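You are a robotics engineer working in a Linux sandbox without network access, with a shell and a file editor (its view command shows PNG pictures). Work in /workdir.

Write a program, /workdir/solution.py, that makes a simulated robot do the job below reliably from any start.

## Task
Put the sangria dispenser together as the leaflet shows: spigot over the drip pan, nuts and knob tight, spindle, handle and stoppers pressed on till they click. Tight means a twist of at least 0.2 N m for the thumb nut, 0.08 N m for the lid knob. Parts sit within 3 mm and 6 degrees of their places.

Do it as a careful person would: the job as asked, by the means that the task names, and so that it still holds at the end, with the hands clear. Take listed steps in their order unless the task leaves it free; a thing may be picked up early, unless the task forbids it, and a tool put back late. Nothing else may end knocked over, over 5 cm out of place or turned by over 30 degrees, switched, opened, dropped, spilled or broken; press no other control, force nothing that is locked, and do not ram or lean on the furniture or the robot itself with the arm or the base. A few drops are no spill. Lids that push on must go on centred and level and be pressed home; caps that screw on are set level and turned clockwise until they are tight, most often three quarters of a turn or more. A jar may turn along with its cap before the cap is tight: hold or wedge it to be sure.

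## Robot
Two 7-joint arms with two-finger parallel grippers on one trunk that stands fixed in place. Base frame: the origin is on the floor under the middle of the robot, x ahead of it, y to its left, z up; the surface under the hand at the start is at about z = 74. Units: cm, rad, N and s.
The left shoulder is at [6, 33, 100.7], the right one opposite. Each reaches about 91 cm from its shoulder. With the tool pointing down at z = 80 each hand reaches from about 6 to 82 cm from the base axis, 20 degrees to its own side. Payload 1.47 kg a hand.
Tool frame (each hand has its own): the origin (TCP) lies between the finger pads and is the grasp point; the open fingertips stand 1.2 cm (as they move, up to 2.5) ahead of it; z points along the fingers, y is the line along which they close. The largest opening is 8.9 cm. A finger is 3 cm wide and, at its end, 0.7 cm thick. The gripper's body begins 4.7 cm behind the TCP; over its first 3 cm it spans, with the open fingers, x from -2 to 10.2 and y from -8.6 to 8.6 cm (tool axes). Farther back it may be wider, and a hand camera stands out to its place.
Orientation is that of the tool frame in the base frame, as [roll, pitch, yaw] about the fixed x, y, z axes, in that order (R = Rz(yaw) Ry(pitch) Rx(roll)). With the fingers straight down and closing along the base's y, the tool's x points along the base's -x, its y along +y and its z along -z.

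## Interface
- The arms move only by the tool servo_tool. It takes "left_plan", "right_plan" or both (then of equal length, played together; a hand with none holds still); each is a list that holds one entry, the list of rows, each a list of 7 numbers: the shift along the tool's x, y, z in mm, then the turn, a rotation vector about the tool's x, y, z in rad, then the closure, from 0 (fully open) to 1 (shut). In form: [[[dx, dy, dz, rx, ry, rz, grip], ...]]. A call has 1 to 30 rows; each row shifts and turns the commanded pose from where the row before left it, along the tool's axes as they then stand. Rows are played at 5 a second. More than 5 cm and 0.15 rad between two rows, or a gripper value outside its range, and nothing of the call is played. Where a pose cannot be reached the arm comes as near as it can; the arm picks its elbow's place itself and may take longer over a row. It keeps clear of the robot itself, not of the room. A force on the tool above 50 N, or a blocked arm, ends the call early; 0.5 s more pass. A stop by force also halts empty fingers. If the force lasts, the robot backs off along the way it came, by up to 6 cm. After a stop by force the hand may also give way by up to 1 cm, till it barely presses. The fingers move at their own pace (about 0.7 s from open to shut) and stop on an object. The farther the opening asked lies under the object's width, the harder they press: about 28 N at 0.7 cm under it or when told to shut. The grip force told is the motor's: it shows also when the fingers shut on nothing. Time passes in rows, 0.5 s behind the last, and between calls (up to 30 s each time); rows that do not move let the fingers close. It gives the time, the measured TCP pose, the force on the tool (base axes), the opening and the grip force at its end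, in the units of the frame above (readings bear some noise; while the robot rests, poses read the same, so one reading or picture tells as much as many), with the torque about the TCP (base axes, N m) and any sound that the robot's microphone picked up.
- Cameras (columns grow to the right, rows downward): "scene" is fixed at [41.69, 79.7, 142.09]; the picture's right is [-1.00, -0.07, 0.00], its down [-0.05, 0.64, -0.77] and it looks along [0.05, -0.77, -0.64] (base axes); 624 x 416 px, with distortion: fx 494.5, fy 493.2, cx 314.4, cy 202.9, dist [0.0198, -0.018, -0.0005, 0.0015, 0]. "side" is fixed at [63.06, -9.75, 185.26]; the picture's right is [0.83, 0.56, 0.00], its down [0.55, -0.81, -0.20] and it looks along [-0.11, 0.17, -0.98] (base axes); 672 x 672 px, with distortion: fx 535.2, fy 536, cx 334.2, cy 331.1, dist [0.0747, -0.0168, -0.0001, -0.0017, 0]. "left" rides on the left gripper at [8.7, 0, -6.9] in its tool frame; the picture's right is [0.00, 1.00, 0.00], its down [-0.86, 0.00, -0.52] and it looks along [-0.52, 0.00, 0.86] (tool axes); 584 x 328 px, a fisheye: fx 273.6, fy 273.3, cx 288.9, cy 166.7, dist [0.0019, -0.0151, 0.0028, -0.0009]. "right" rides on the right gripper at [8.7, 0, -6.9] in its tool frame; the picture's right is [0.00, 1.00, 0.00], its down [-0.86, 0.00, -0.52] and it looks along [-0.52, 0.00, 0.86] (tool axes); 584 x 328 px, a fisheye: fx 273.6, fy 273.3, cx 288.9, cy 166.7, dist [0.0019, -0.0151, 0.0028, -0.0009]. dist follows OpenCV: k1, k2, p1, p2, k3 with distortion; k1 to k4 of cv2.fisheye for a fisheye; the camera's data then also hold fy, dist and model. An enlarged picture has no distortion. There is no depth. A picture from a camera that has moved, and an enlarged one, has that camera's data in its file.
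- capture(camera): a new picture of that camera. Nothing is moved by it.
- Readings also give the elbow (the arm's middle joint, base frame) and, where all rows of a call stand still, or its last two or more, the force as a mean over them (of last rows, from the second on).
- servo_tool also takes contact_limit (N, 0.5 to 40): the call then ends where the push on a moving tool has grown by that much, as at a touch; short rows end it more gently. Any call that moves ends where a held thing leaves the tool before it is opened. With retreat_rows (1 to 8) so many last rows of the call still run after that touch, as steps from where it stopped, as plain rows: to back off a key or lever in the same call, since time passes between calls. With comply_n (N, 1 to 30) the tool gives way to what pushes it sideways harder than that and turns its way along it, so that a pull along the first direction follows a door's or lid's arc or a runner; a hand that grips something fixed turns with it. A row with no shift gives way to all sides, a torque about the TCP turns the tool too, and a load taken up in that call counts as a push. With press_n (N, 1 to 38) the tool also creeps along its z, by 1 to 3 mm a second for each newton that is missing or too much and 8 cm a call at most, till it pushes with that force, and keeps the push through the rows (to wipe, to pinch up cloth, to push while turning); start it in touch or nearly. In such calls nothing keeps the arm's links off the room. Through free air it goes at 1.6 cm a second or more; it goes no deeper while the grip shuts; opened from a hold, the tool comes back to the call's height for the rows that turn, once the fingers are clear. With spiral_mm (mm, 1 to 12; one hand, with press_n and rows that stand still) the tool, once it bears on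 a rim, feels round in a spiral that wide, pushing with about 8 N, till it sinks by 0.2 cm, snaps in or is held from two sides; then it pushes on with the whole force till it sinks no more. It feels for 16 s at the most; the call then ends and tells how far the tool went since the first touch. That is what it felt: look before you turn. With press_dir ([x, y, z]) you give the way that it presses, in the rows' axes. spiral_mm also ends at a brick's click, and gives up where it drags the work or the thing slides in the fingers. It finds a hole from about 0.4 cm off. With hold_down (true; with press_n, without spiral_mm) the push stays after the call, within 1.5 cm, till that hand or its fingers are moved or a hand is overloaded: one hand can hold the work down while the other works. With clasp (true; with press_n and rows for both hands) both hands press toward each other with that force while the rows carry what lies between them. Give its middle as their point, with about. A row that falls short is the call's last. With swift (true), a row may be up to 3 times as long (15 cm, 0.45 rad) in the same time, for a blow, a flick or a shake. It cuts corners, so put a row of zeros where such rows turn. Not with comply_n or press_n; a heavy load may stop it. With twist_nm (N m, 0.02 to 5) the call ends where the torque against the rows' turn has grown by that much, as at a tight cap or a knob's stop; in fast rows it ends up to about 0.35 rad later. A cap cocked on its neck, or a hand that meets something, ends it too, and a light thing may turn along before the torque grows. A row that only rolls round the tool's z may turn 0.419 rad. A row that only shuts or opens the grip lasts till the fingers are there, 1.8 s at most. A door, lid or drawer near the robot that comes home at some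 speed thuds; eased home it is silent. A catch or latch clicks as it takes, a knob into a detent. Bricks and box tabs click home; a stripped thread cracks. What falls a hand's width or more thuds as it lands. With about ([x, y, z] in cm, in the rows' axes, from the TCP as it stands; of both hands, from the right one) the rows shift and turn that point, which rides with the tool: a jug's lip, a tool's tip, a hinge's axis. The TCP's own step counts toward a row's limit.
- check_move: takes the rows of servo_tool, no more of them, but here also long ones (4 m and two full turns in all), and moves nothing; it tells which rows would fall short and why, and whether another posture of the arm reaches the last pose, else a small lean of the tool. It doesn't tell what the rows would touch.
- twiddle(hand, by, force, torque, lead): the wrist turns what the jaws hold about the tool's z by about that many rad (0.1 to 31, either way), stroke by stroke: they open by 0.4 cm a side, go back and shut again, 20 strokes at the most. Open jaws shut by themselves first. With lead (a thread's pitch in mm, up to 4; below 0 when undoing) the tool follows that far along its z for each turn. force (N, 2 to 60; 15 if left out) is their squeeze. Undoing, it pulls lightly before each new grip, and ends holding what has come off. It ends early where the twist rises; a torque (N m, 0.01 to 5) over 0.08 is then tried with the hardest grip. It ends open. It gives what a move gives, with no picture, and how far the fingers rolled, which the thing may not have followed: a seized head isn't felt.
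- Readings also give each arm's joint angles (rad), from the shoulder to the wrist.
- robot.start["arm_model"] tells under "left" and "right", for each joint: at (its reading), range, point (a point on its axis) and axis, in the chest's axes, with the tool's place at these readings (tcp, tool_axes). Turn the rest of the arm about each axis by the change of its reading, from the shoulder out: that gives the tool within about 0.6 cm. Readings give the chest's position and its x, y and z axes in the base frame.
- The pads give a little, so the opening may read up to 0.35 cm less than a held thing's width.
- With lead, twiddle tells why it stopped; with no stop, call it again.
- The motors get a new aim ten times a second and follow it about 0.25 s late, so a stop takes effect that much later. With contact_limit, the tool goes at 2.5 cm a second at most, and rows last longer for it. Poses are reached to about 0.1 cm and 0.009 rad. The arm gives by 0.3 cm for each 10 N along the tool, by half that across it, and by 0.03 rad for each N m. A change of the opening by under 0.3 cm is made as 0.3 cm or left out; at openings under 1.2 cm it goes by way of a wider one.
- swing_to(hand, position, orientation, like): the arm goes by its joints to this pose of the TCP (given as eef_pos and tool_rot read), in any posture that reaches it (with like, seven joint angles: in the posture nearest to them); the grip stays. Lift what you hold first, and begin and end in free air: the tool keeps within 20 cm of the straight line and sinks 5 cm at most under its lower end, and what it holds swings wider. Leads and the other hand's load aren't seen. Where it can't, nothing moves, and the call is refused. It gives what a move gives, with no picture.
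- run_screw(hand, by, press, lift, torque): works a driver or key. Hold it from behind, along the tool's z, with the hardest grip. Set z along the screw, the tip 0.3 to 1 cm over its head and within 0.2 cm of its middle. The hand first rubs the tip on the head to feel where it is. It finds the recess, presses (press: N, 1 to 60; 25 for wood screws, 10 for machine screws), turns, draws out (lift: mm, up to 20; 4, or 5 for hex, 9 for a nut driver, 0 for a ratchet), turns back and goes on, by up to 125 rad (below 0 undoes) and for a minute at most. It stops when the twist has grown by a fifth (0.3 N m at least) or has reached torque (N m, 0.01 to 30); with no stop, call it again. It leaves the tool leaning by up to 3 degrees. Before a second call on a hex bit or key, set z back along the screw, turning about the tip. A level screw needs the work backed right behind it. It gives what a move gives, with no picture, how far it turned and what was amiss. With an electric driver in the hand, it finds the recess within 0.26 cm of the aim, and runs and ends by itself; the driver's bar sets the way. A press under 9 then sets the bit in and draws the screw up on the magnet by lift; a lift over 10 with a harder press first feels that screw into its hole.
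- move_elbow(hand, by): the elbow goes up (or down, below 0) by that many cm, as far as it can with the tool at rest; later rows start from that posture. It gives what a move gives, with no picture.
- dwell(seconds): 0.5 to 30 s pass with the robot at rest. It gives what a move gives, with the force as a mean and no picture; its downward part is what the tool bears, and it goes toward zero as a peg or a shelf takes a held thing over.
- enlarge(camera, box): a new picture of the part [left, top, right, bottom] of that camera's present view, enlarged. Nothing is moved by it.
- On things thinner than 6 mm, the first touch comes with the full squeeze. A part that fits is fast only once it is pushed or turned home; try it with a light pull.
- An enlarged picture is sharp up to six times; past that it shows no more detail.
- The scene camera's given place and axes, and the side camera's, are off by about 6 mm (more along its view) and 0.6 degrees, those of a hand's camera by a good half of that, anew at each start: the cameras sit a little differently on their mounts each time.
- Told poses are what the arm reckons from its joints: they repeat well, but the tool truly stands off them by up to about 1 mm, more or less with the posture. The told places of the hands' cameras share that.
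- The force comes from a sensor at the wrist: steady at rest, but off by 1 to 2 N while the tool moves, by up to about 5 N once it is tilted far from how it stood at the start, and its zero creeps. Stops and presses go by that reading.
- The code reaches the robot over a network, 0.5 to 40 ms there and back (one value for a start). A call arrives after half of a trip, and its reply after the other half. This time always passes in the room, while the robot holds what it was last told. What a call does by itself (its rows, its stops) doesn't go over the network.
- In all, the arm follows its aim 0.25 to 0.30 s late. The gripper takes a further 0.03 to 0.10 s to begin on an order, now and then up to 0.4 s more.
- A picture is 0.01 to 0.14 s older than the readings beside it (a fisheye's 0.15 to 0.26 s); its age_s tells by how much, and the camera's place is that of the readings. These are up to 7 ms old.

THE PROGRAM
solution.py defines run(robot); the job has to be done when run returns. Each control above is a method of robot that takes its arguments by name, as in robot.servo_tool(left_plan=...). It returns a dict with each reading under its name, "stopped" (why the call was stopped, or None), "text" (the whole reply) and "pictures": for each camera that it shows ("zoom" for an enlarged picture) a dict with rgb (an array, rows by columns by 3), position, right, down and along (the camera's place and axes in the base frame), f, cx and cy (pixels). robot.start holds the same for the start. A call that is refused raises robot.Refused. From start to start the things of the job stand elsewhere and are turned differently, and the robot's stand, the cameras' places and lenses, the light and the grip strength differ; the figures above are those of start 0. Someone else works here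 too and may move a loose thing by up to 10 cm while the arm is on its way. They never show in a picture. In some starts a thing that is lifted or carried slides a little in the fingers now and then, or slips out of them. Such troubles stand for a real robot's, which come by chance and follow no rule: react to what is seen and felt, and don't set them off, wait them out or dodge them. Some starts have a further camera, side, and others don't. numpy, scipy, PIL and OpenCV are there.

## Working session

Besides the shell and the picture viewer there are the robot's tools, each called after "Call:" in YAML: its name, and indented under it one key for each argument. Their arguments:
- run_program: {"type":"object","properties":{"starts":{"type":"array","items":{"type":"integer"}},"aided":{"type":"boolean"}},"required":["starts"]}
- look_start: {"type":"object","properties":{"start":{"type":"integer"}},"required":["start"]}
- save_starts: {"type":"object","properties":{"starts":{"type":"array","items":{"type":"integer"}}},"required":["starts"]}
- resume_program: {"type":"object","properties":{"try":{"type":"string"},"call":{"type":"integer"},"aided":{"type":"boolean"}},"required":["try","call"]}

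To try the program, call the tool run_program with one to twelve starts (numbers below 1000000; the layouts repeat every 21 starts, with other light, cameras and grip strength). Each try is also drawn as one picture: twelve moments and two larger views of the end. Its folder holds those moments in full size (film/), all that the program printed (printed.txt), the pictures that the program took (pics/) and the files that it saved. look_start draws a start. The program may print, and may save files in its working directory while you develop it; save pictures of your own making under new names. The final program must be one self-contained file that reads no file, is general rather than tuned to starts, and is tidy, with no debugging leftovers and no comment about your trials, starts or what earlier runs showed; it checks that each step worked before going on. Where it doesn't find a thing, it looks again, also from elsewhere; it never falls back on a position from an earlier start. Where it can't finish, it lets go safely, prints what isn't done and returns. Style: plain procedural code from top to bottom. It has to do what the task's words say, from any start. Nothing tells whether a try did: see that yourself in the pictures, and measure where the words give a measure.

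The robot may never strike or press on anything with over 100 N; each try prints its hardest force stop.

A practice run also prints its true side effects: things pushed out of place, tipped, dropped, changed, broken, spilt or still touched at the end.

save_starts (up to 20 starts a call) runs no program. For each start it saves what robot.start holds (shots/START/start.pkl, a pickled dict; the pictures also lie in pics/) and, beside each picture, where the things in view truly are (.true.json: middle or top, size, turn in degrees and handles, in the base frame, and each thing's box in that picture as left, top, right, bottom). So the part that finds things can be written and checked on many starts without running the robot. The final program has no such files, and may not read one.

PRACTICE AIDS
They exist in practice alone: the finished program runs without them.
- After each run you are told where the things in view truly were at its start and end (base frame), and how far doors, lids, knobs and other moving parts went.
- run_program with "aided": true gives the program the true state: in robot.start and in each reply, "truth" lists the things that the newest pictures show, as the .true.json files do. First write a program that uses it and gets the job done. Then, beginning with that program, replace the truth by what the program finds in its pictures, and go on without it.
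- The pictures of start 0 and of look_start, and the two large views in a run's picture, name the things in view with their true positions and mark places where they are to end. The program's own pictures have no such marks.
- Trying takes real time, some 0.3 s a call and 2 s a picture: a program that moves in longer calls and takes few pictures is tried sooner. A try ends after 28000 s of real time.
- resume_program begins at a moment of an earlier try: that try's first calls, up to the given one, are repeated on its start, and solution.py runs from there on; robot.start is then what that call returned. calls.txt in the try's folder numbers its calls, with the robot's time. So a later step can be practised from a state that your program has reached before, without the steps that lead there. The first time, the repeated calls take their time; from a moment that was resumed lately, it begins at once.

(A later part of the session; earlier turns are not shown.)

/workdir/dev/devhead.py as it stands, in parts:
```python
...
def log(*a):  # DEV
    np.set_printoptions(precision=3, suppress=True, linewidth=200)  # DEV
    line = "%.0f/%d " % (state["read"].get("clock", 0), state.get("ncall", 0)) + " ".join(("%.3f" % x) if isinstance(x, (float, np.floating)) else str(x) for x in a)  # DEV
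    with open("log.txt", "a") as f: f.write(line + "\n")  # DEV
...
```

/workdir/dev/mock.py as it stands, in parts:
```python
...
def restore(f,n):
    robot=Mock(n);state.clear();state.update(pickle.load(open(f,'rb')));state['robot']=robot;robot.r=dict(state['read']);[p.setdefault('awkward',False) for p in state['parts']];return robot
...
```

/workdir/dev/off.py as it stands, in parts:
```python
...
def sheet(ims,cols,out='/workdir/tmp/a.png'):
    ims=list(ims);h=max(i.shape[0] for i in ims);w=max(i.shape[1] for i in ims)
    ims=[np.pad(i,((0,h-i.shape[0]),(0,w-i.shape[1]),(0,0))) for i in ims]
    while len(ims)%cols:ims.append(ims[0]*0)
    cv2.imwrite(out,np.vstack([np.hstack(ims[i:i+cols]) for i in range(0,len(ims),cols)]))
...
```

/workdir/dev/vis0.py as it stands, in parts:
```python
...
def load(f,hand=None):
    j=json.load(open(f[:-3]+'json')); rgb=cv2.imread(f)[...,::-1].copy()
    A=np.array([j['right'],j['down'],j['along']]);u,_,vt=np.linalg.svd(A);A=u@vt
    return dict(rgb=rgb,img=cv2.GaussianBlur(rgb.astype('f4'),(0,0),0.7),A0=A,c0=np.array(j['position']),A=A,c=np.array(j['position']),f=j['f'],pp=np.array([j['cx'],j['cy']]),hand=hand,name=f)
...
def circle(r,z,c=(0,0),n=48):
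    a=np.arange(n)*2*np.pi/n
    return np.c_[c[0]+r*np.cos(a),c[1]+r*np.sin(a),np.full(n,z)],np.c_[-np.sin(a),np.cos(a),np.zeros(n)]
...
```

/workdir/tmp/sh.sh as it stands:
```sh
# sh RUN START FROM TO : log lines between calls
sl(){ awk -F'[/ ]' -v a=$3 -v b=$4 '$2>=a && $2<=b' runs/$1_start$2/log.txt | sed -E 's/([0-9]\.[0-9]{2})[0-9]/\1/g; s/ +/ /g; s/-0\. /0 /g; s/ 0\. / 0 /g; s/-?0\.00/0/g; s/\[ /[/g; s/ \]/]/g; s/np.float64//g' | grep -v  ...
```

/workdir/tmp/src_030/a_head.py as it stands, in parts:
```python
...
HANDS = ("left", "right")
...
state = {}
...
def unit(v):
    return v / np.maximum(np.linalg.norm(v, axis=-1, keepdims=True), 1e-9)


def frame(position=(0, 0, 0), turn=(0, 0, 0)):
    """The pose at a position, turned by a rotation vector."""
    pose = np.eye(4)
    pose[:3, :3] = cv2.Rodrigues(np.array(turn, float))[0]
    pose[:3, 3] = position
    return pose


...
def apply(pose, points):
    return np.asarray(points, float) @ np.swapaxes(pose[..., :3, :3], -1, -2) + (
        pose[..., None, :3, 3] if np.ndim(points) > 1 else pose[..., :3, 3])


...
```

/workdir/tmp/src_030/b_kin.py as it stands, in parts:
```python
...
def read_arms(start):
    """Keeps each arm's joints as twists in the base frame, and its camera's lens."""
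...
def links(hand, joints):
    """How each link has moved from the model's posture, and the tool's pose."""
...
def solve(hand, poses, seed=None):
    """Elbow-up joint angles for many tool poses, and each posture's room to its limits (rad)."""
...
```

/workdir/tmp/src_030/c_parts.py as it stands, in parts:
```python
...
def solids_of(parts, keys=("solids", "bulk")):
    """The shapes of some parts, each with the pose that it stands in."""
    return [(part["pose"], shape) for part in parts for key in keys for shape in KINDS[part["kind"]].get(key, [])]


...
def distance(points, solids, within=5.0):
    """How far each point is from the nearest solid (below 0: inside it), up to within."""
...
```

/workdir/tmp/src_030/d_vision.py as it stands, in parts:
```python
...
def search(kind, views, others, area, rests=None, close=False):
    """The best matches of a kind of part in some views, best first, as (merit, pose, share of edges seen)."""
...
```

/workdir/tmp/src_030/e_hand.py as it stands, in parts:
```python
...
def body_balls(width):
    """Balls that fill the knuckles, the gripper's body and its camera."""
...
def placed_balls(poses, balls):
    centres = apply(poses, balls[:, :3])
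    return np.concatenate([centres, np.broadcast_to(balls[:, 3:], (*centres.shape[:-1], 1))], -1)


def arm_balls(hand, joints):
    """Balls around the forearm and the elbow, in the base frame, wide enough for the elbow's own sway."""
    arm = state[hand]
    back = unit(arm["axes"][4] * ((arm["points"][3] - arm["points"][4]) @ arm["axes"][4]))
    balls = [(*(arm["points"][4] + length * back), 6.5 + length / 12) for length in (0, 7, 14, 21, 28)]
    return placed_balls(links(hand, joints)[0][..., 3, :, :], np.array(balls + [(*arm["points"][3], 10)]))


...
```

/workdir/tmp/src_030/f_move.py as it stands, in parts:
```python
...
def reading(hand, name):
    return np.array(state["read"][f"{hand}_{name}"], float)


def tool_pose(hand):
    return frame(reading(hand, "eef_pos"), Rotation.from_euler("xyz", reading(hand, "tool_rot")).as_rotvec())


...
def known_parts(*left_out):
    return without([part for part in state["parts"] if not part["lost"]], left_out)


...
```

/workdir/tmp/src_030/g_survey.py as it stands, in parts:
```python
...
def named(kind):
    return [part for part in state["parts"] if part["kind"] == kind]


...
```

View /workdir/tmp/a.png

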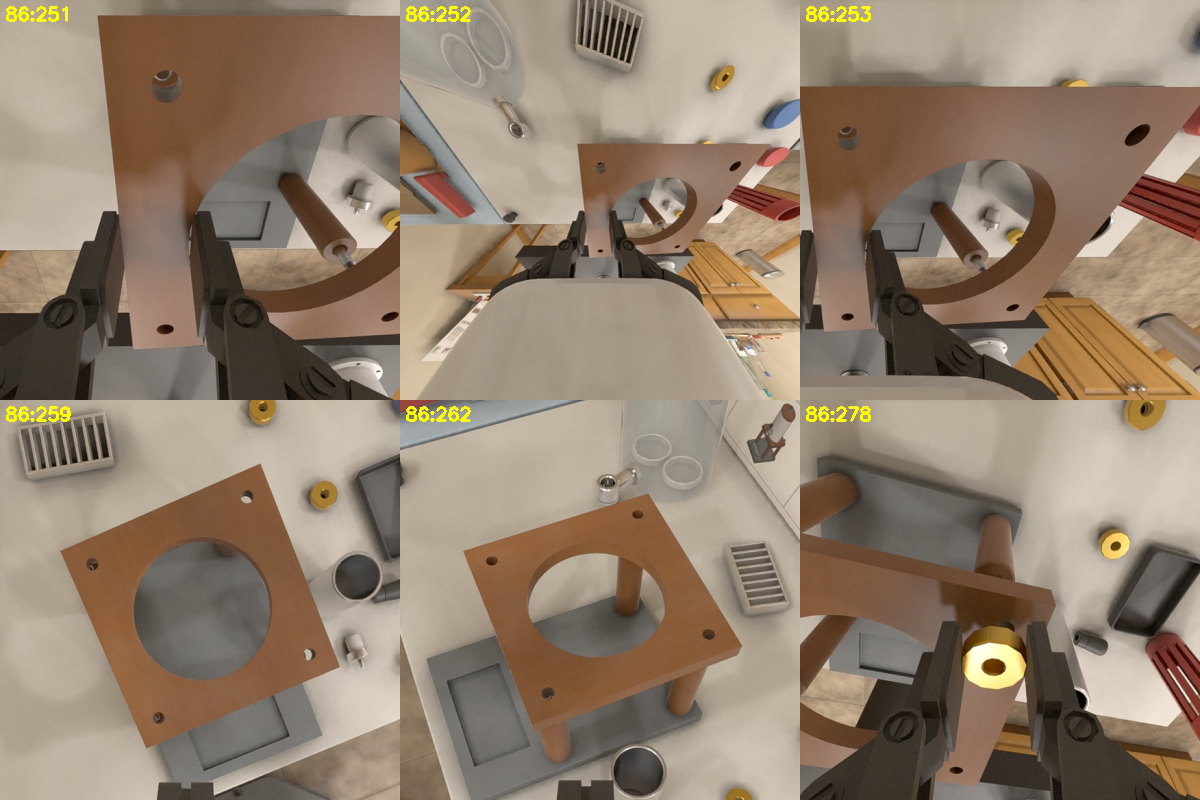

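```bash
cd /workdir; cat > tmp/s6.py <<'E'
import re,glob
for f in sorted(glob.glob('runs/0[123]*_start*/log.txt')):
    L=open(f).read().split('\n')
    try: T={int(l.split()[0]):l for l in open(f.replace('log','trace'))}
    except: continue
    for i,l in enumerate(L):
        if 'TROUBLE' in l and 'slipped' in l:
            c=int(l.split()[0].split('/')[1]);j=max(k for k in range(i) if ' take ' in L[k]);c0=int(L[j].split()[0].split('/')[1])
            job=[x for x in L[:i] if ' JOB ' in x][-1].split('JOB ')[1].split(' cost')[0]
            aimed=any(' slid ' in x for x in L[j:i])
            print(f[5:16],job,'dt',float(l.split('/')[0])-float(L[j].split('/')[0]),'calls',c-c0,'aimed' if aimed else '',T[c].split()[2],re.search(r'e\[[^]]*\]',T[c]).group(0) if ' e[' in T[c] else '')
E
python tmp/s6.py | awk '$1>="018"'; ls runs | awk -F_ '$1>=18' | wc -l
```

```text
019_start10 nut -> base left dt 241.0 calls 177  swing e[45.66, -5.07, 98.56]
019_start11 nut -> base right dt 23.0 calls 16  servo e[63.33, -18.61, 90.79]
019_start11 nut -> base right dt 24.0 calls 16  servo e[63.44, -18.58, 90.78]
020_start0/ ice tube -> jar left dt 3.0 calls 2  swing e[40.94, -11.08, 105.25]
020_start10 ice tube -> jar left dt 2.0 calls 1  servo e[56.39, -1.88, 91.37]
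020_start18 base -> None left dt 2.0 calls 1  servo e[43.08, -3.16, 77.84]
021_start23 pan -> base left dt 7.0 calls 2  swing e[23.96, 11.13, 114.01]
021_start24 leg -> base left dt 2.0 calls 1  servo e[72.54, 42.7, 86.72]
021_start26 grate -> None right dt 1.0 calls 1  servo e[47.46, -30.58, 79.42]
021_start26 grate -> None right dt 4.0 calls 2  swing e[41.75, -25.41, 98.72]
021_start27 lid -> None right dt 2.0 calls 1  servo e[77.84, -13.61, 81.0]
021_start28 pan -> base right dt 2.0 calls 1  servo e[38.49, -18.63, 81.85]
022_start23 pan -> base left dt 9.0 calls 2  swing e[43.94, 0.21, 104.03]
023_start31 shelf -> base right dt 2.0 calls 1  servo e[39.55, 16.58, 79.75]
023_start31 grate -> pan right dt 15.0 calls 9 aimed servo e[37.02, 17.81, 79.44]
023_start32 nut -> base right dt 2.0 calls 1  servo e[47.8, -40.62, 80.57]
023_start33 leg -> base left dt 5.0 calls 3  swing e[47.9, 23.96, 98.5]
023_start35 nut -> base right dt 2.0 calls 1  servo e[68.1, -21.75, 80.92]
023_start40 ice tube -> jar left dt 2.0 calls 1  servo e[39.07, 17.28, 91.33]
025_start42 shelf -> base right dt 2.0 calls 1  servo e[36.71, 19.28, 80.25]
025_start43 nut -> base right dt 2.0 calls 1  servo e[67.19, -9.81, 80.81]
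025_start43 nut -> None right dt 1.0 calls 1  servo e[38.5, 20.79, 80.83]
025_start43 nut -> None right dt 4.0 calls 2  servo e[41.63, 22.34, 81.46]
025_start43 nut -> base right dt 1.0 calls 1  servo e[70.75, -18.89, 79.91]
025_start43 jar -> base left dt 4.0 calls 2  swing e[54.98, 27.26, 118.74]
025_start43 ice tube -> jar left dt 1.0 calls 1  servo e[50.28, -26.58, 89.97]
025_start43 lid -> None right dt 4.0 calls 2  swing e[76.5, -15.02, 95.28]
025_start48 jar -> base left dt 7.0 calls 3  swing e[56.97, 14.39, 107.12]
025_start49 lid -> None right dt 20.0 calls 7 aimed servo e[52.26, 23.45, 82.12]
026_start53 jar -> base right dt 5.0 calls 2  swing e[58.15, 6.87, 96.21]
026_start57 leg -> base left dt 2.0 calls 1  servo e[63.86, 18.92, 86.68]
026_start57 spindle -> jar left dt 9.0 calls 3  servo e[60.84, -8.81, 109.07]
026_start59 spindle -> None left dt 9.0 calls 3  servo e[61.5, -14.21, 83.21]
029_start70 nut -> None left dt 1.0 calls 1  servo e[40.35, 3.17, 79.5]
029_start77 spindle -> None right dt 4.0 calls 2  swing e[75.08, -8.62, 83.55]
029_start77 shelf -> base right dt 3.0 calls 2  swing e[40.76, 12.45, 93.71]
029_start77 knob -> lid left dt 4.0 calls 2  swing e[55.84, 16.42, 84.97]
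029_start78 nut -> None left dt 6.0 calls 3  swing e[37.54, 11.72, 81.8]
030_start85 leg -> base left dt 4.0 calls 2  swing e[50.14, -0.56, 99.13]
030_start86 shelf -> base right dt 9.0 calls 9 aimed servo e[57.51, 2.61, 92.57]
030_start87 handle -> None left dt 2.0 calls 1  servo e[70.69, 7.3, 79.88]
030_start89 knob -> lid left dt 3.0 calls 2  swing e[63.97, 13.18, 83.59]
91
```

```bash
cd /workdir; export OMP_NUM_THREADS=1; grep -l "leant\|blocked" runs/02[1-9]_start*/trace.txt runs/030*/trace.txt; grep -h "leant\|blocked" runs/02[5-9]_start*/trace.txt | cut -c1-250 | head; . tmp/sh.sh; sl 030 87 700 770 170; cat src/b_kin.py; grep -n "^74[4-9]\b" runs/030_start87/calls.txt | cut -c1-300
```

```text
runs/023_start31/trace.txt
runs/025_start45/trace.txt
runs/030_start85/trace.txt
runs/030_start87/trace.txt
1559 2143.6 servo l 9 {'contact_limit': 5.0} e[42.39, -13.92, 77.44] t[-3.134, -0.005, 0.0] w[0.3, 0.1, 1.1] t[0.02, 0.09, -0.04] w2.03 | the left forearm leant on something, up to 5 N stopped in row 9 (left hand): the force on the tool changed by as
1121/704 refit handle 0.66 True [-0.01 -0.05 0] [0 0 0]
1128/709 take handle left False 2.04 1.95 [-0.06 0 -0.01]
1130/710 TROUBLE the handle slipped out of the fingers
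1146/722 search handle 0 [([67.9, 6.6, 74.9], (0.0), 0.45, 0.65), ([72.1, 8.4, 74.9], (0.0), 0.35, 0.51), ([70.0, 6.4, 77.6], (-1.0), 0.29, 0.32), ([68.0, 8.5, 74.9], (0.
1162/732 match handle [67.89 6.60 74.88] [0.93 0.35 0.05] 0.41 0.55 114
1162/732 match handle [72.20 8.06 74.88] [-0.95 -0.29 0.05] 0.30 0.37 -27
1162/732 match handle [70.15 7.80 77.65] [0 0 -1.] 0.21 0.28 -96
1162/732 confirm handle True [67.89 6.60 74.88] [0.93 0.35 0.05]
1162/732 JOB handle -> None left cost 4.30 tilt 0 lean 0 [67.89 6.60 74.88] [48.58 -13.93 74.88]
1167/736 refit handle 0.58 True [0 -0.06 0] [0 0 -0.01]
1175/741 take handle left False 2.04 1.95 [0 -0.01 -0.02]
1183/746 refit handle 0.53 True [-0.43 -0.02 -0.72] [0 0 -0.]
1183/746 refit handle 0.70 True [0.62 0.08 0.83] [0.02 -0.13 0]
1183/746 slid [-0.01 -0.03 0.05] sight [-0.68 -0.01 -0.72]
1187/749 TROUBLE a move was stopped: stopped in row 1 (left hand): the arm was blocked (forearm on something outside); the commanded pose is now the measured one
1192/752 refit handle 0.69 True [0.30 0.08 -0.14] [0 0 0.]
1192/752 slid [0.02 0.06 0.04] sight [0.78 0.03 -0.62]
1199/756 sink handle [-0.01 -0.03 -0.04] [0.4 -0.3 1.]
1215/770 search handle 0 [([45.2, -13.9, 74.9], (0.0), 0.49, 0.7), ([49.8, -14.1, 74.9], (0.0), 0.38, 0.54)]


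# ---------------------------------------------------------------- the arms

def read_arms(start):
    """Keeps each arm's joints as twists in the base frame, and its camera's lens."""
    chest = frame(start["chest position"])
    chest[:3, :3] = np.array(start["chest axes"]).T
    for hand in HANDS:
        model = start["arm_model"][hand]
        axes = unit(np.array(model["axis"]) @ chest[:3, :3].T)
        points = apply(chest, model["point"])
        twists = np.zeros((7, 4, 4))
        twists[:, :3, :3] = np.cross(np.eye(3), axes[:, None])
        twists[:, :3, 3] = np.cross(points, axes)
        tool = frame(model["tcp"])
        tool[:3, :3] = Rotation.from_matrix(np.array(model["tool_axes"]).T).as_matrix()
        state[hand] = dict(at=np.array(model["at"]), range=np.array(model["range"]), axes=axes, points=points,
                           twists=twists, tool=chest @ tool, grip=0.0, held=None, mount=np.zeros(6),
                           lens=start["pictures"][hand])


def links(hand, joints):
    """How each link has moved from the model's posture, and the tool's pose."""
    arm = state[hand]
    turn = (np.asarray(joints) - arm["at"])[..., None, None]
    moved = np.eye(4) + np.sin(turn) * arm["twists"] + (1 - np.cos(turn)) * (arm["twists"] @ arm["twists"])
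    for i in range(1, 7):
        moved[..., i, :, :] = moved[..., i - 1, :, :] @ moved[..., i, :, :]
    return moved, moved[..., 6, :, :] @ arm["tool"]


def solve(hand, poses, seed=None):
    """Elbow-up joint angles for many tool poses, and each posture's room to its limits (rad)."""
    arm = state[hand]
    poses = np.reshape(poses, (-1, 4, 4))
    joints = np.tile([0.0, 0.2, 0.0, 1.7, 0.0, 1.2, 0.0] if seed is None else np.zeros(7), (len(poses), 1))
    if seed is None:
        aim = poses[:, :3, 3] - 20 * poses[:, :3, 2] - arm["points"][0]
        joints[:, 0] = np.arctan2(aim[:, 1], aim[:, 0]) * np.sign(arm["axes"][0, 2])
        moved, tool = links(hand, joints)
        roll = np.swapaxes(tool[:, :3, :3], 1, 2) @ poses[:, :3, :3]
        joints[:, 6] = np.arctan2(roll[:, 1, 0] - roll[:, 0, 1], roll[:, 0, 0] + roll[:, 1, 1]) * roll_sign(hand)
    else:
        joints += seed
    free = np.array([1, 1, 0, 1, 1, 1, 1])
    busy = np.arange(len(poses))
    for _ in range(25):
        moved, tool = links(hand, joints[busy])
        miss = np.hstack([(poses[busy, :3, 3] - tool[:, :3, 3]) / 30,
                          rotvec(poses[busy] @ np.swapaxes(tool * [1, 1, 1, 0], 1, 2))])
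        off = np.abs(miss).max(1) > 1e-3
        busy, moved, tool, miss = busy[off], moved[off], tool[off], miss[off]
        if not len(busy):
            break
        axes = np.einsum("njab,jb->nja", moved[..., :3, :3], arm["axes"])
        points = np.einsum("njab,jb->nja", moved[..., :3, :3], arm["points"]) + moved[..., :3, 3]
        slope = np.concatenate([np.cross(axes, tool[:, None, :3, 3] - points) / 30, axes], 2) * free[:, None]
        step = (slope @ np.linalg.solve(np.swapaxes(slope, 1, 2) @ slope + 1e-3 * np.eye(6), miss[..., None]))[..., 0]
        joints[busy] += step / np.maximum(1, np.abs(step).max(1, keepdims=True) / 0.5)
        joints[:, 3] = np.maximum(joints[:, 3], STRETCHED)
    if seed is None:
        joints[:, 6] = wrap(joints[:, 6])
    room = np.minimum(joints - arm["range"][:, 0], arm["range"][:, 1] - joints).min(1)
    room = np.minimum(room, np.minimum(joints[:, 3] - STRETCHED, joints[:, 5]))
    room[busy] = -1
    return joints, room


def roll_sign(hand):
    return np.sign(state[hand]["axes"][6] @ state[hand]["tool"][:3, 2])
744:744 1182.4 s swing_to
745:745 1183.4 s dwell
746:746 1183.4 s enlarge
747:747 1184.4 s servo_tool
748:748 1186.4 s servo_tool
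749:749 1187.2 s servo_tool
```

```bash
cd /workdir; export OMP_NUM_THREADS=1; grep "leant\|blocked" runs/030_start85/trace.txt runs/023_start31/trace.txt | cut -c1-300; cat > tmp/f1.py <<'E'
exec(open('dev/mock.py').read())
restore('runs/030_start87/t749.pkl',87)
h='left';q=reading(h,'joint angles');print(q,reading(h,'elbow'),tool_pose(h)[:3,3])
B=arm_balls(h,q);print(B)
for p in known_parts():
    g=distance(B[:,:3],solids_of([p]),20)-B[:,3]
    bb=placed_balls(tool_pose(h),body_balls(2));g2=(distance(bb[:,:3],solids_of([p]),20)-bb[:,3])
    if g.min()<4 or g2.min()<3: print(p['kind'],p['pose'][:3,3],g,g2.min(),body_balls(2)[g2.argmin()])
T=frame((46.89,-13.96,80.41))@frame(turn=Rotation.from_euler('xyz',[-3.142,0.004,0]).as_rotvec())
q2=solve(h,T,q)[0][0];B=arm_balls(h,q2);print(q2,B,distance(B[:,:3],solids_of(named('jar')),20)-B[:,3])
M,t=links(h,q);print([apply(M[i],state[h]['points'][i]) for i in range(7)])
print(state[h]['points'],state[h]['axes'])
E
python tmp/f1.py; python - <<'E'
import cv2,numpy as np,glob
fs=sorted(glob.glob('/workdir/runs/030_start87/film/*'));print(fs)
E
```

```text
runs/030_start85/trace.txt:1068 1707.8 servo l 14  e[57.54, -15.85, 78.65] t[-3.134, 0.003, 1.918] w[0.1, -0.1, 0.1] t[-0.01, -0.02, 0.02] w4.1 | the left forearm leant on something, up to 6 N
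runs/023_start31/trace.txt:737 1197.3 servo r 9 {'contact_limit': 5.0} e[34.29, 13.21, 77.58] t[-3.131, 0.004, 0.794] w[0.9, -0.4, -0.6] t[0.07, 0.13, 0.0] w2.37 | the right forearm leant on something, up to 4 N stopped in row 8 (right hand): the force on the tool changed by as much as was asked; th
runs/023_start31/trace.txt:738 1198.3 servo r 1  e[34.3, 13.16, 77.62] t[-3.129, 0.002, 0.794] w[0.9, -0.5, -0.4] t[0.08, 0.12, 0.0] w3.24 | the right forearm leant on something, up to 5 N
runs/023_start31/trace.txt:739 1199.5 servo r 3  e[34.33, 13.05, 85.63] t[-3.131, 0.002, 0.793] w[0.5, -0.2, -0.7] t[0.03, 0.07, 0.0] w3.24 | the right forearm leant on something, up to 5 N
[0.78  0.77  0.052 1.424 0.093 0.986 0.759] [ 22.99  15.8  118.11] [ 47.62 -14.62  79.61]
[[ 44.755  -8.119 104.42    6.5  ]
 [ 40.971  -3.871 108.5     7.083]
 [ 37.188   0.377 112.579   7.667]
 [ 33.405   4.625 116.659   8.25 ]
 [ 29.622   8.873 120.738   8.833]
 [ 22.992  15.801 118.092  10.   ]]
handle [ 49.386 -14.719  77.109] [13.5   12.917 12.333 11.75  11.167 10.   ] 2.3 [-0.7    1.8   -1.901  0.7  ]
jar [44.579  5.389 85.9  ] [ 0.5   -0.083  3.333  6.75  11.167 10.   ] 7.5 [ 0.4 -3.2 -7.6  2.5]
[ 0.813  0.697  0.052  1.529 -0.038  0.919  0.876] [[ 42.117  -8.108 105.108   6.5  ]
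 [ 38.569  -3.833 109.367   7.083]
 [ 35.022   0.441 113.626   7.667]
 [ 31.474   4.716 117.886   8.25 ]
 [ 27.927   8.991 122.145   8.833]
 [ 21.506  16.22  119.806  10.   ]] [ 1.5    0.917  4.333  8.75  11.167 10.   ]
[array([  6.  ,  32.99, 100.71]), array([  6.  ,  32.99, 100.71]), array([ 20.5  ,  18.641, 121.743]), array([ 22.992,  15.801, 118.092]), array([ 44.755,  -8.119, 104.42 ]), array([ 44.755,  -8.119, 104.42 ]), array([ 49.184, -13.893,  94.473])]
[[  6.    32.99 100.71]
 [  6.    32.99 100.71]
 [ -1.64  53.52 120.17]
 [  2.32  52.04 123.29]
 [ 30.27  33.7  134.02]
 [ 30.27  33.7  134.02]
 [ 36.15  28.88 124.32]] [[ 0.     0.    -1.   ]
 [ 0.937  0.349  0.   ]
 [ 0.261 -0.701 -0.664]
 [ 0.604  0.655 -0.454]
 [-0.768  0.63  -0.114]
 [ 0.634  0.773  0.   ]
 [ 0.     0.     1.   ]]
['/workdir/runs/030_start87/film/00_0s.png', '/workdir/runs/030_start87/film/01_44s.png', '/workdir/runs/030_start87/film/02_136s.png', '/workdir/runs/030_start87/film/03_199s.png', '/workdir/runs/030_start87/film/04_277s.png', '/workdir/runs/030_start87/film/05_386s.png', '/workdir/runs/030_start87/film/06_588s.png', '/workdir/runs/030_start87/film/07_807s.png', '/workdir/runs/030_start87/film/08_998s.png', '/workdir/runs/030_start87/film/09_1167s.png', '/workdir/runs/030_start87/film/10_1439s.png', '/workdir/runs/030_start87/film/11_1621s.png']
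```

```bash
cd /workdir; export OMP_NUM_THREADS=1; cat > tmp/f2.py <<'E'
exec(open('dev/mock.py').read())
ims=[]
for n in (0,3,5,8,9,11):
    S=pickle.load(open(f'shots/{n}/start.pkl','rb'));read_arms(S)
    for cam in ('side',):
        if cam not in S['pictures']: continue
        P=S['pictures'][cam];im=np.array(P['rgb'])[...,::-1].copy();k=2;im=cv2.resize(im,None,fx=k,fy=k,interpolation=cv2.INTER_CUBIC)
        R=np.array([P['right'],P['down'],P['along']]);K=np.array([[P['f'],0,P['cx']],[0,P.get('fy',P['f']),P['cy']],[0,0,1]])
        for h in HANDS:
            for b in arm_balls(h,S[h+'_joint angles']):
                l=R@(b[:3]-P['position']);u=cv2.projectPoints(l[None],np.zeros(3),np.zeros(3),K,np.array(P['dist']))[0][0,0]
                cv2.circle(im,tuple(int(x*k) for x in u),int(k*b[3]*P['f']/l[2]),(0,255,0),1)
        ims.append(im[150:950,:800]);print(n,cam)
sheet(ims[:2],2)
E
python tmp/f2.py
```

```text
0 side
3 side
5 side
8 side
9 side
11 side
```

View /workdir/tmp/a.png

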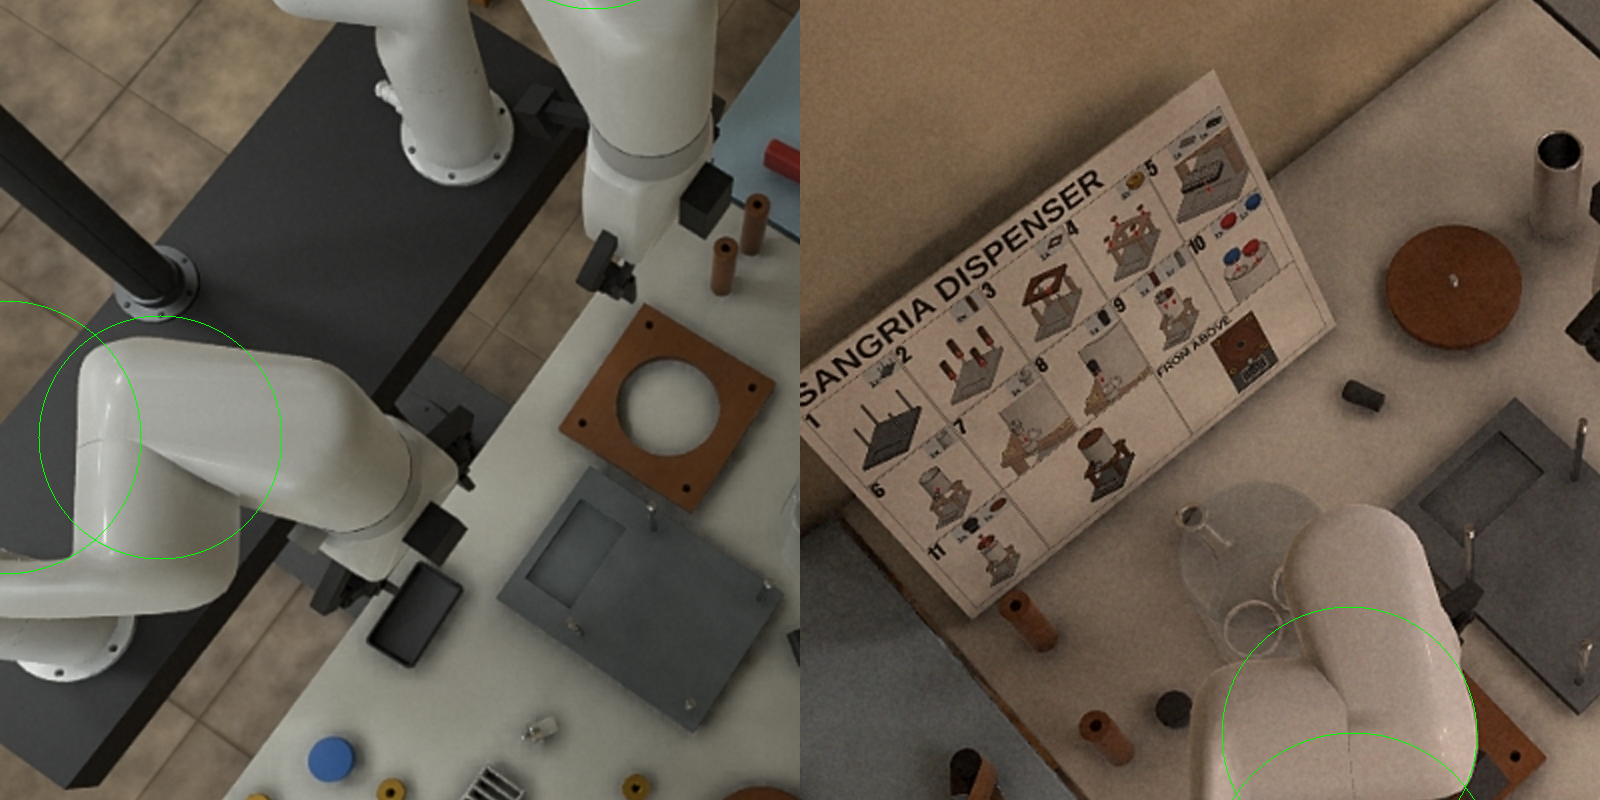

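```bash
cd /workdir; export OMP_NUM_THREADS=1; cat > tmp/f2.py <<'E'
exec(open('dev/mock.py').read())
ims=[]
def extra(hand,q):
    arm=state[hand];M=links(hand,q)[0];p=arm['points'][5];a=arm['axes'][5]
    back = unit(arm["axes"][4] * ((arm["points"][3] - arm["points"][4]) @ arm["axes"][4]))
    s=float(sys.argv[1])
    return placed_balls(M[4],np.array([(*(p+s*6.5*a),5.2),(*(p+s*7*a+6*back),4.8),(*(p+s*5*a+12*back),5)]))
for n,cam in ((0,'side'),(3,'side'),(5,'side'),(0,'scene'),(3,'scene'),(8,'scene')):
    S=pickle.load(open(f'shots/{n}/start.pkl','rb'));read_arms(S)
    P=S['pictures'][cam];im=np.array(P['rgb'])[...,::-1].copy();k=500/im.shape[1];im=cv2.resize(im,None,fx=k,fy=k,interpolation=cv2.INTER_AREA)
    R=np.array([P['right'],P['down'],P['along']]);K=np.array([[P['f'],0,P['cx']],[0,P.get('fy',P['f']),P['cy']],[0,0,1]])
    for h in HANDS:
        q=S[h+'_joint angles']
        for B,c in ((arm_balls(h,q),(0,255,0)),(extra(h,q),(0,0,255)),(placed_balls(links(h,q)[1],body_balls(8.87)[-8:]),(255,0,0))):
          for b in B:
            l=R@(b[:3]-P['position']);u=cv2.projectPoints(l[None],np.zeros(3),np.zeros(3),K,np.array(P['dist']))[0][0,0]
            if l[2]>5 and np.abs(l[:2]/l[2]).max()<1: cv2.circle(im,tuple(int(x*k) for x in u),int(k*b[3]*P['f']/l[2]),c,1)
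    ims.append(im);print(n,[ (state[h]['axes'][5]@np.cross(state[h]['points'][5]-state[h]['points'][3],state[h]['points'][6]-state[h]['points'][5]),S[h+'_joint angles'][4]) for h in HANDS])
sheet(ims,3)
E
python tmp/f2.py -1
```

```text
0 [(np.float64(374.342489466358), -0.239), (np.float64(340.335053401142), 0.005)]
3 [(np.float64(387.2075727751554), -0.586), (np.float64(333.19915635702193), -0.079)]
5 [(np.float64(283.5321390479639), -0.035), (np.float64(334.9935185396008), -0.435)]
0 [(np.float64(374.342489466358), -0.239), (np.float64(340.335053401142), 0.005)]
3 [(np.float64(387.2075727751554), -0.586), (np.float64(333.19915635702193), -0.079)]
8 [(np.float64(313.550449040781), -0.054), (np.float64(330.3240940070022), -0.326)]
```

View /workdir/tmp/a.png

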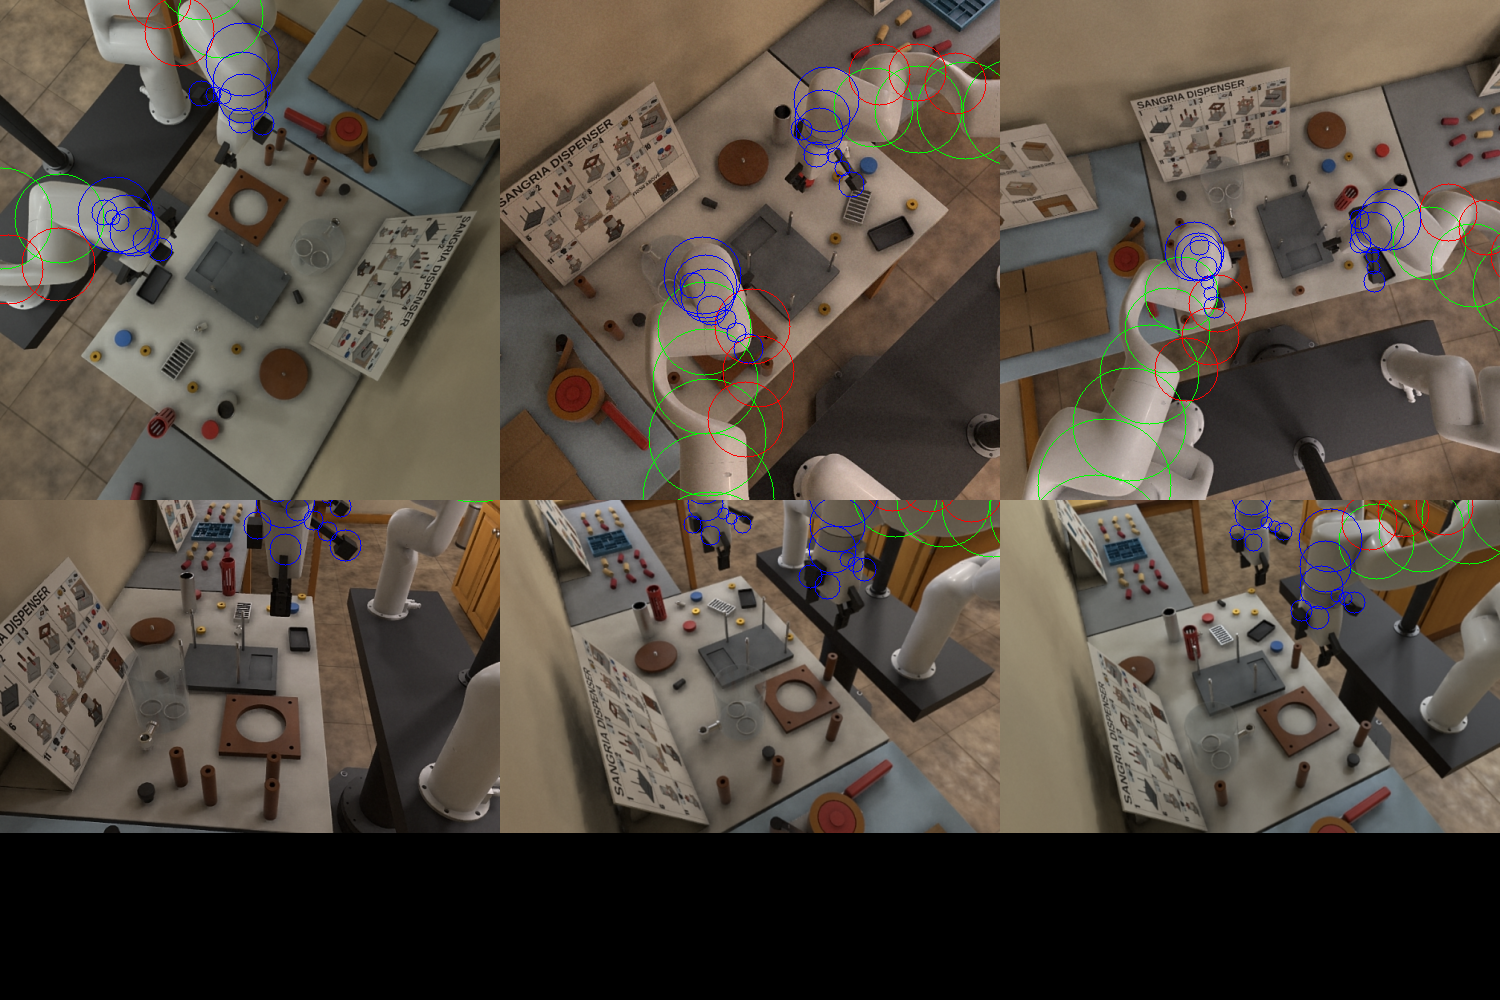

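```bash
cd /workdir; export OMP_NUM_THREADS=1; sed -i "s/s=float(sys.argv\[1\])/s=1 if hand=='left' else -1/; s/k=500\/im.shape\[1\]/k=700\/im.shape[1]/; s/for n,cam in .*/for n,cam in ((5,'side'),(3,'side'),(9,'side'),(11,'side')):/; s/sheet(ims,3)/sheet(ims,2)/; s/,(placed_balls(links(h,q)\[1\],body_balls(8.87)\[-8:\]),(255,0,0))/,(placed_balls(links(h,q)[1],body_balls(8.87)[-7:-4]),(255,0,0))/" tmp/f2.py; python tmp/f2.py 1 >/dev/null
```

```text
(no output)
```

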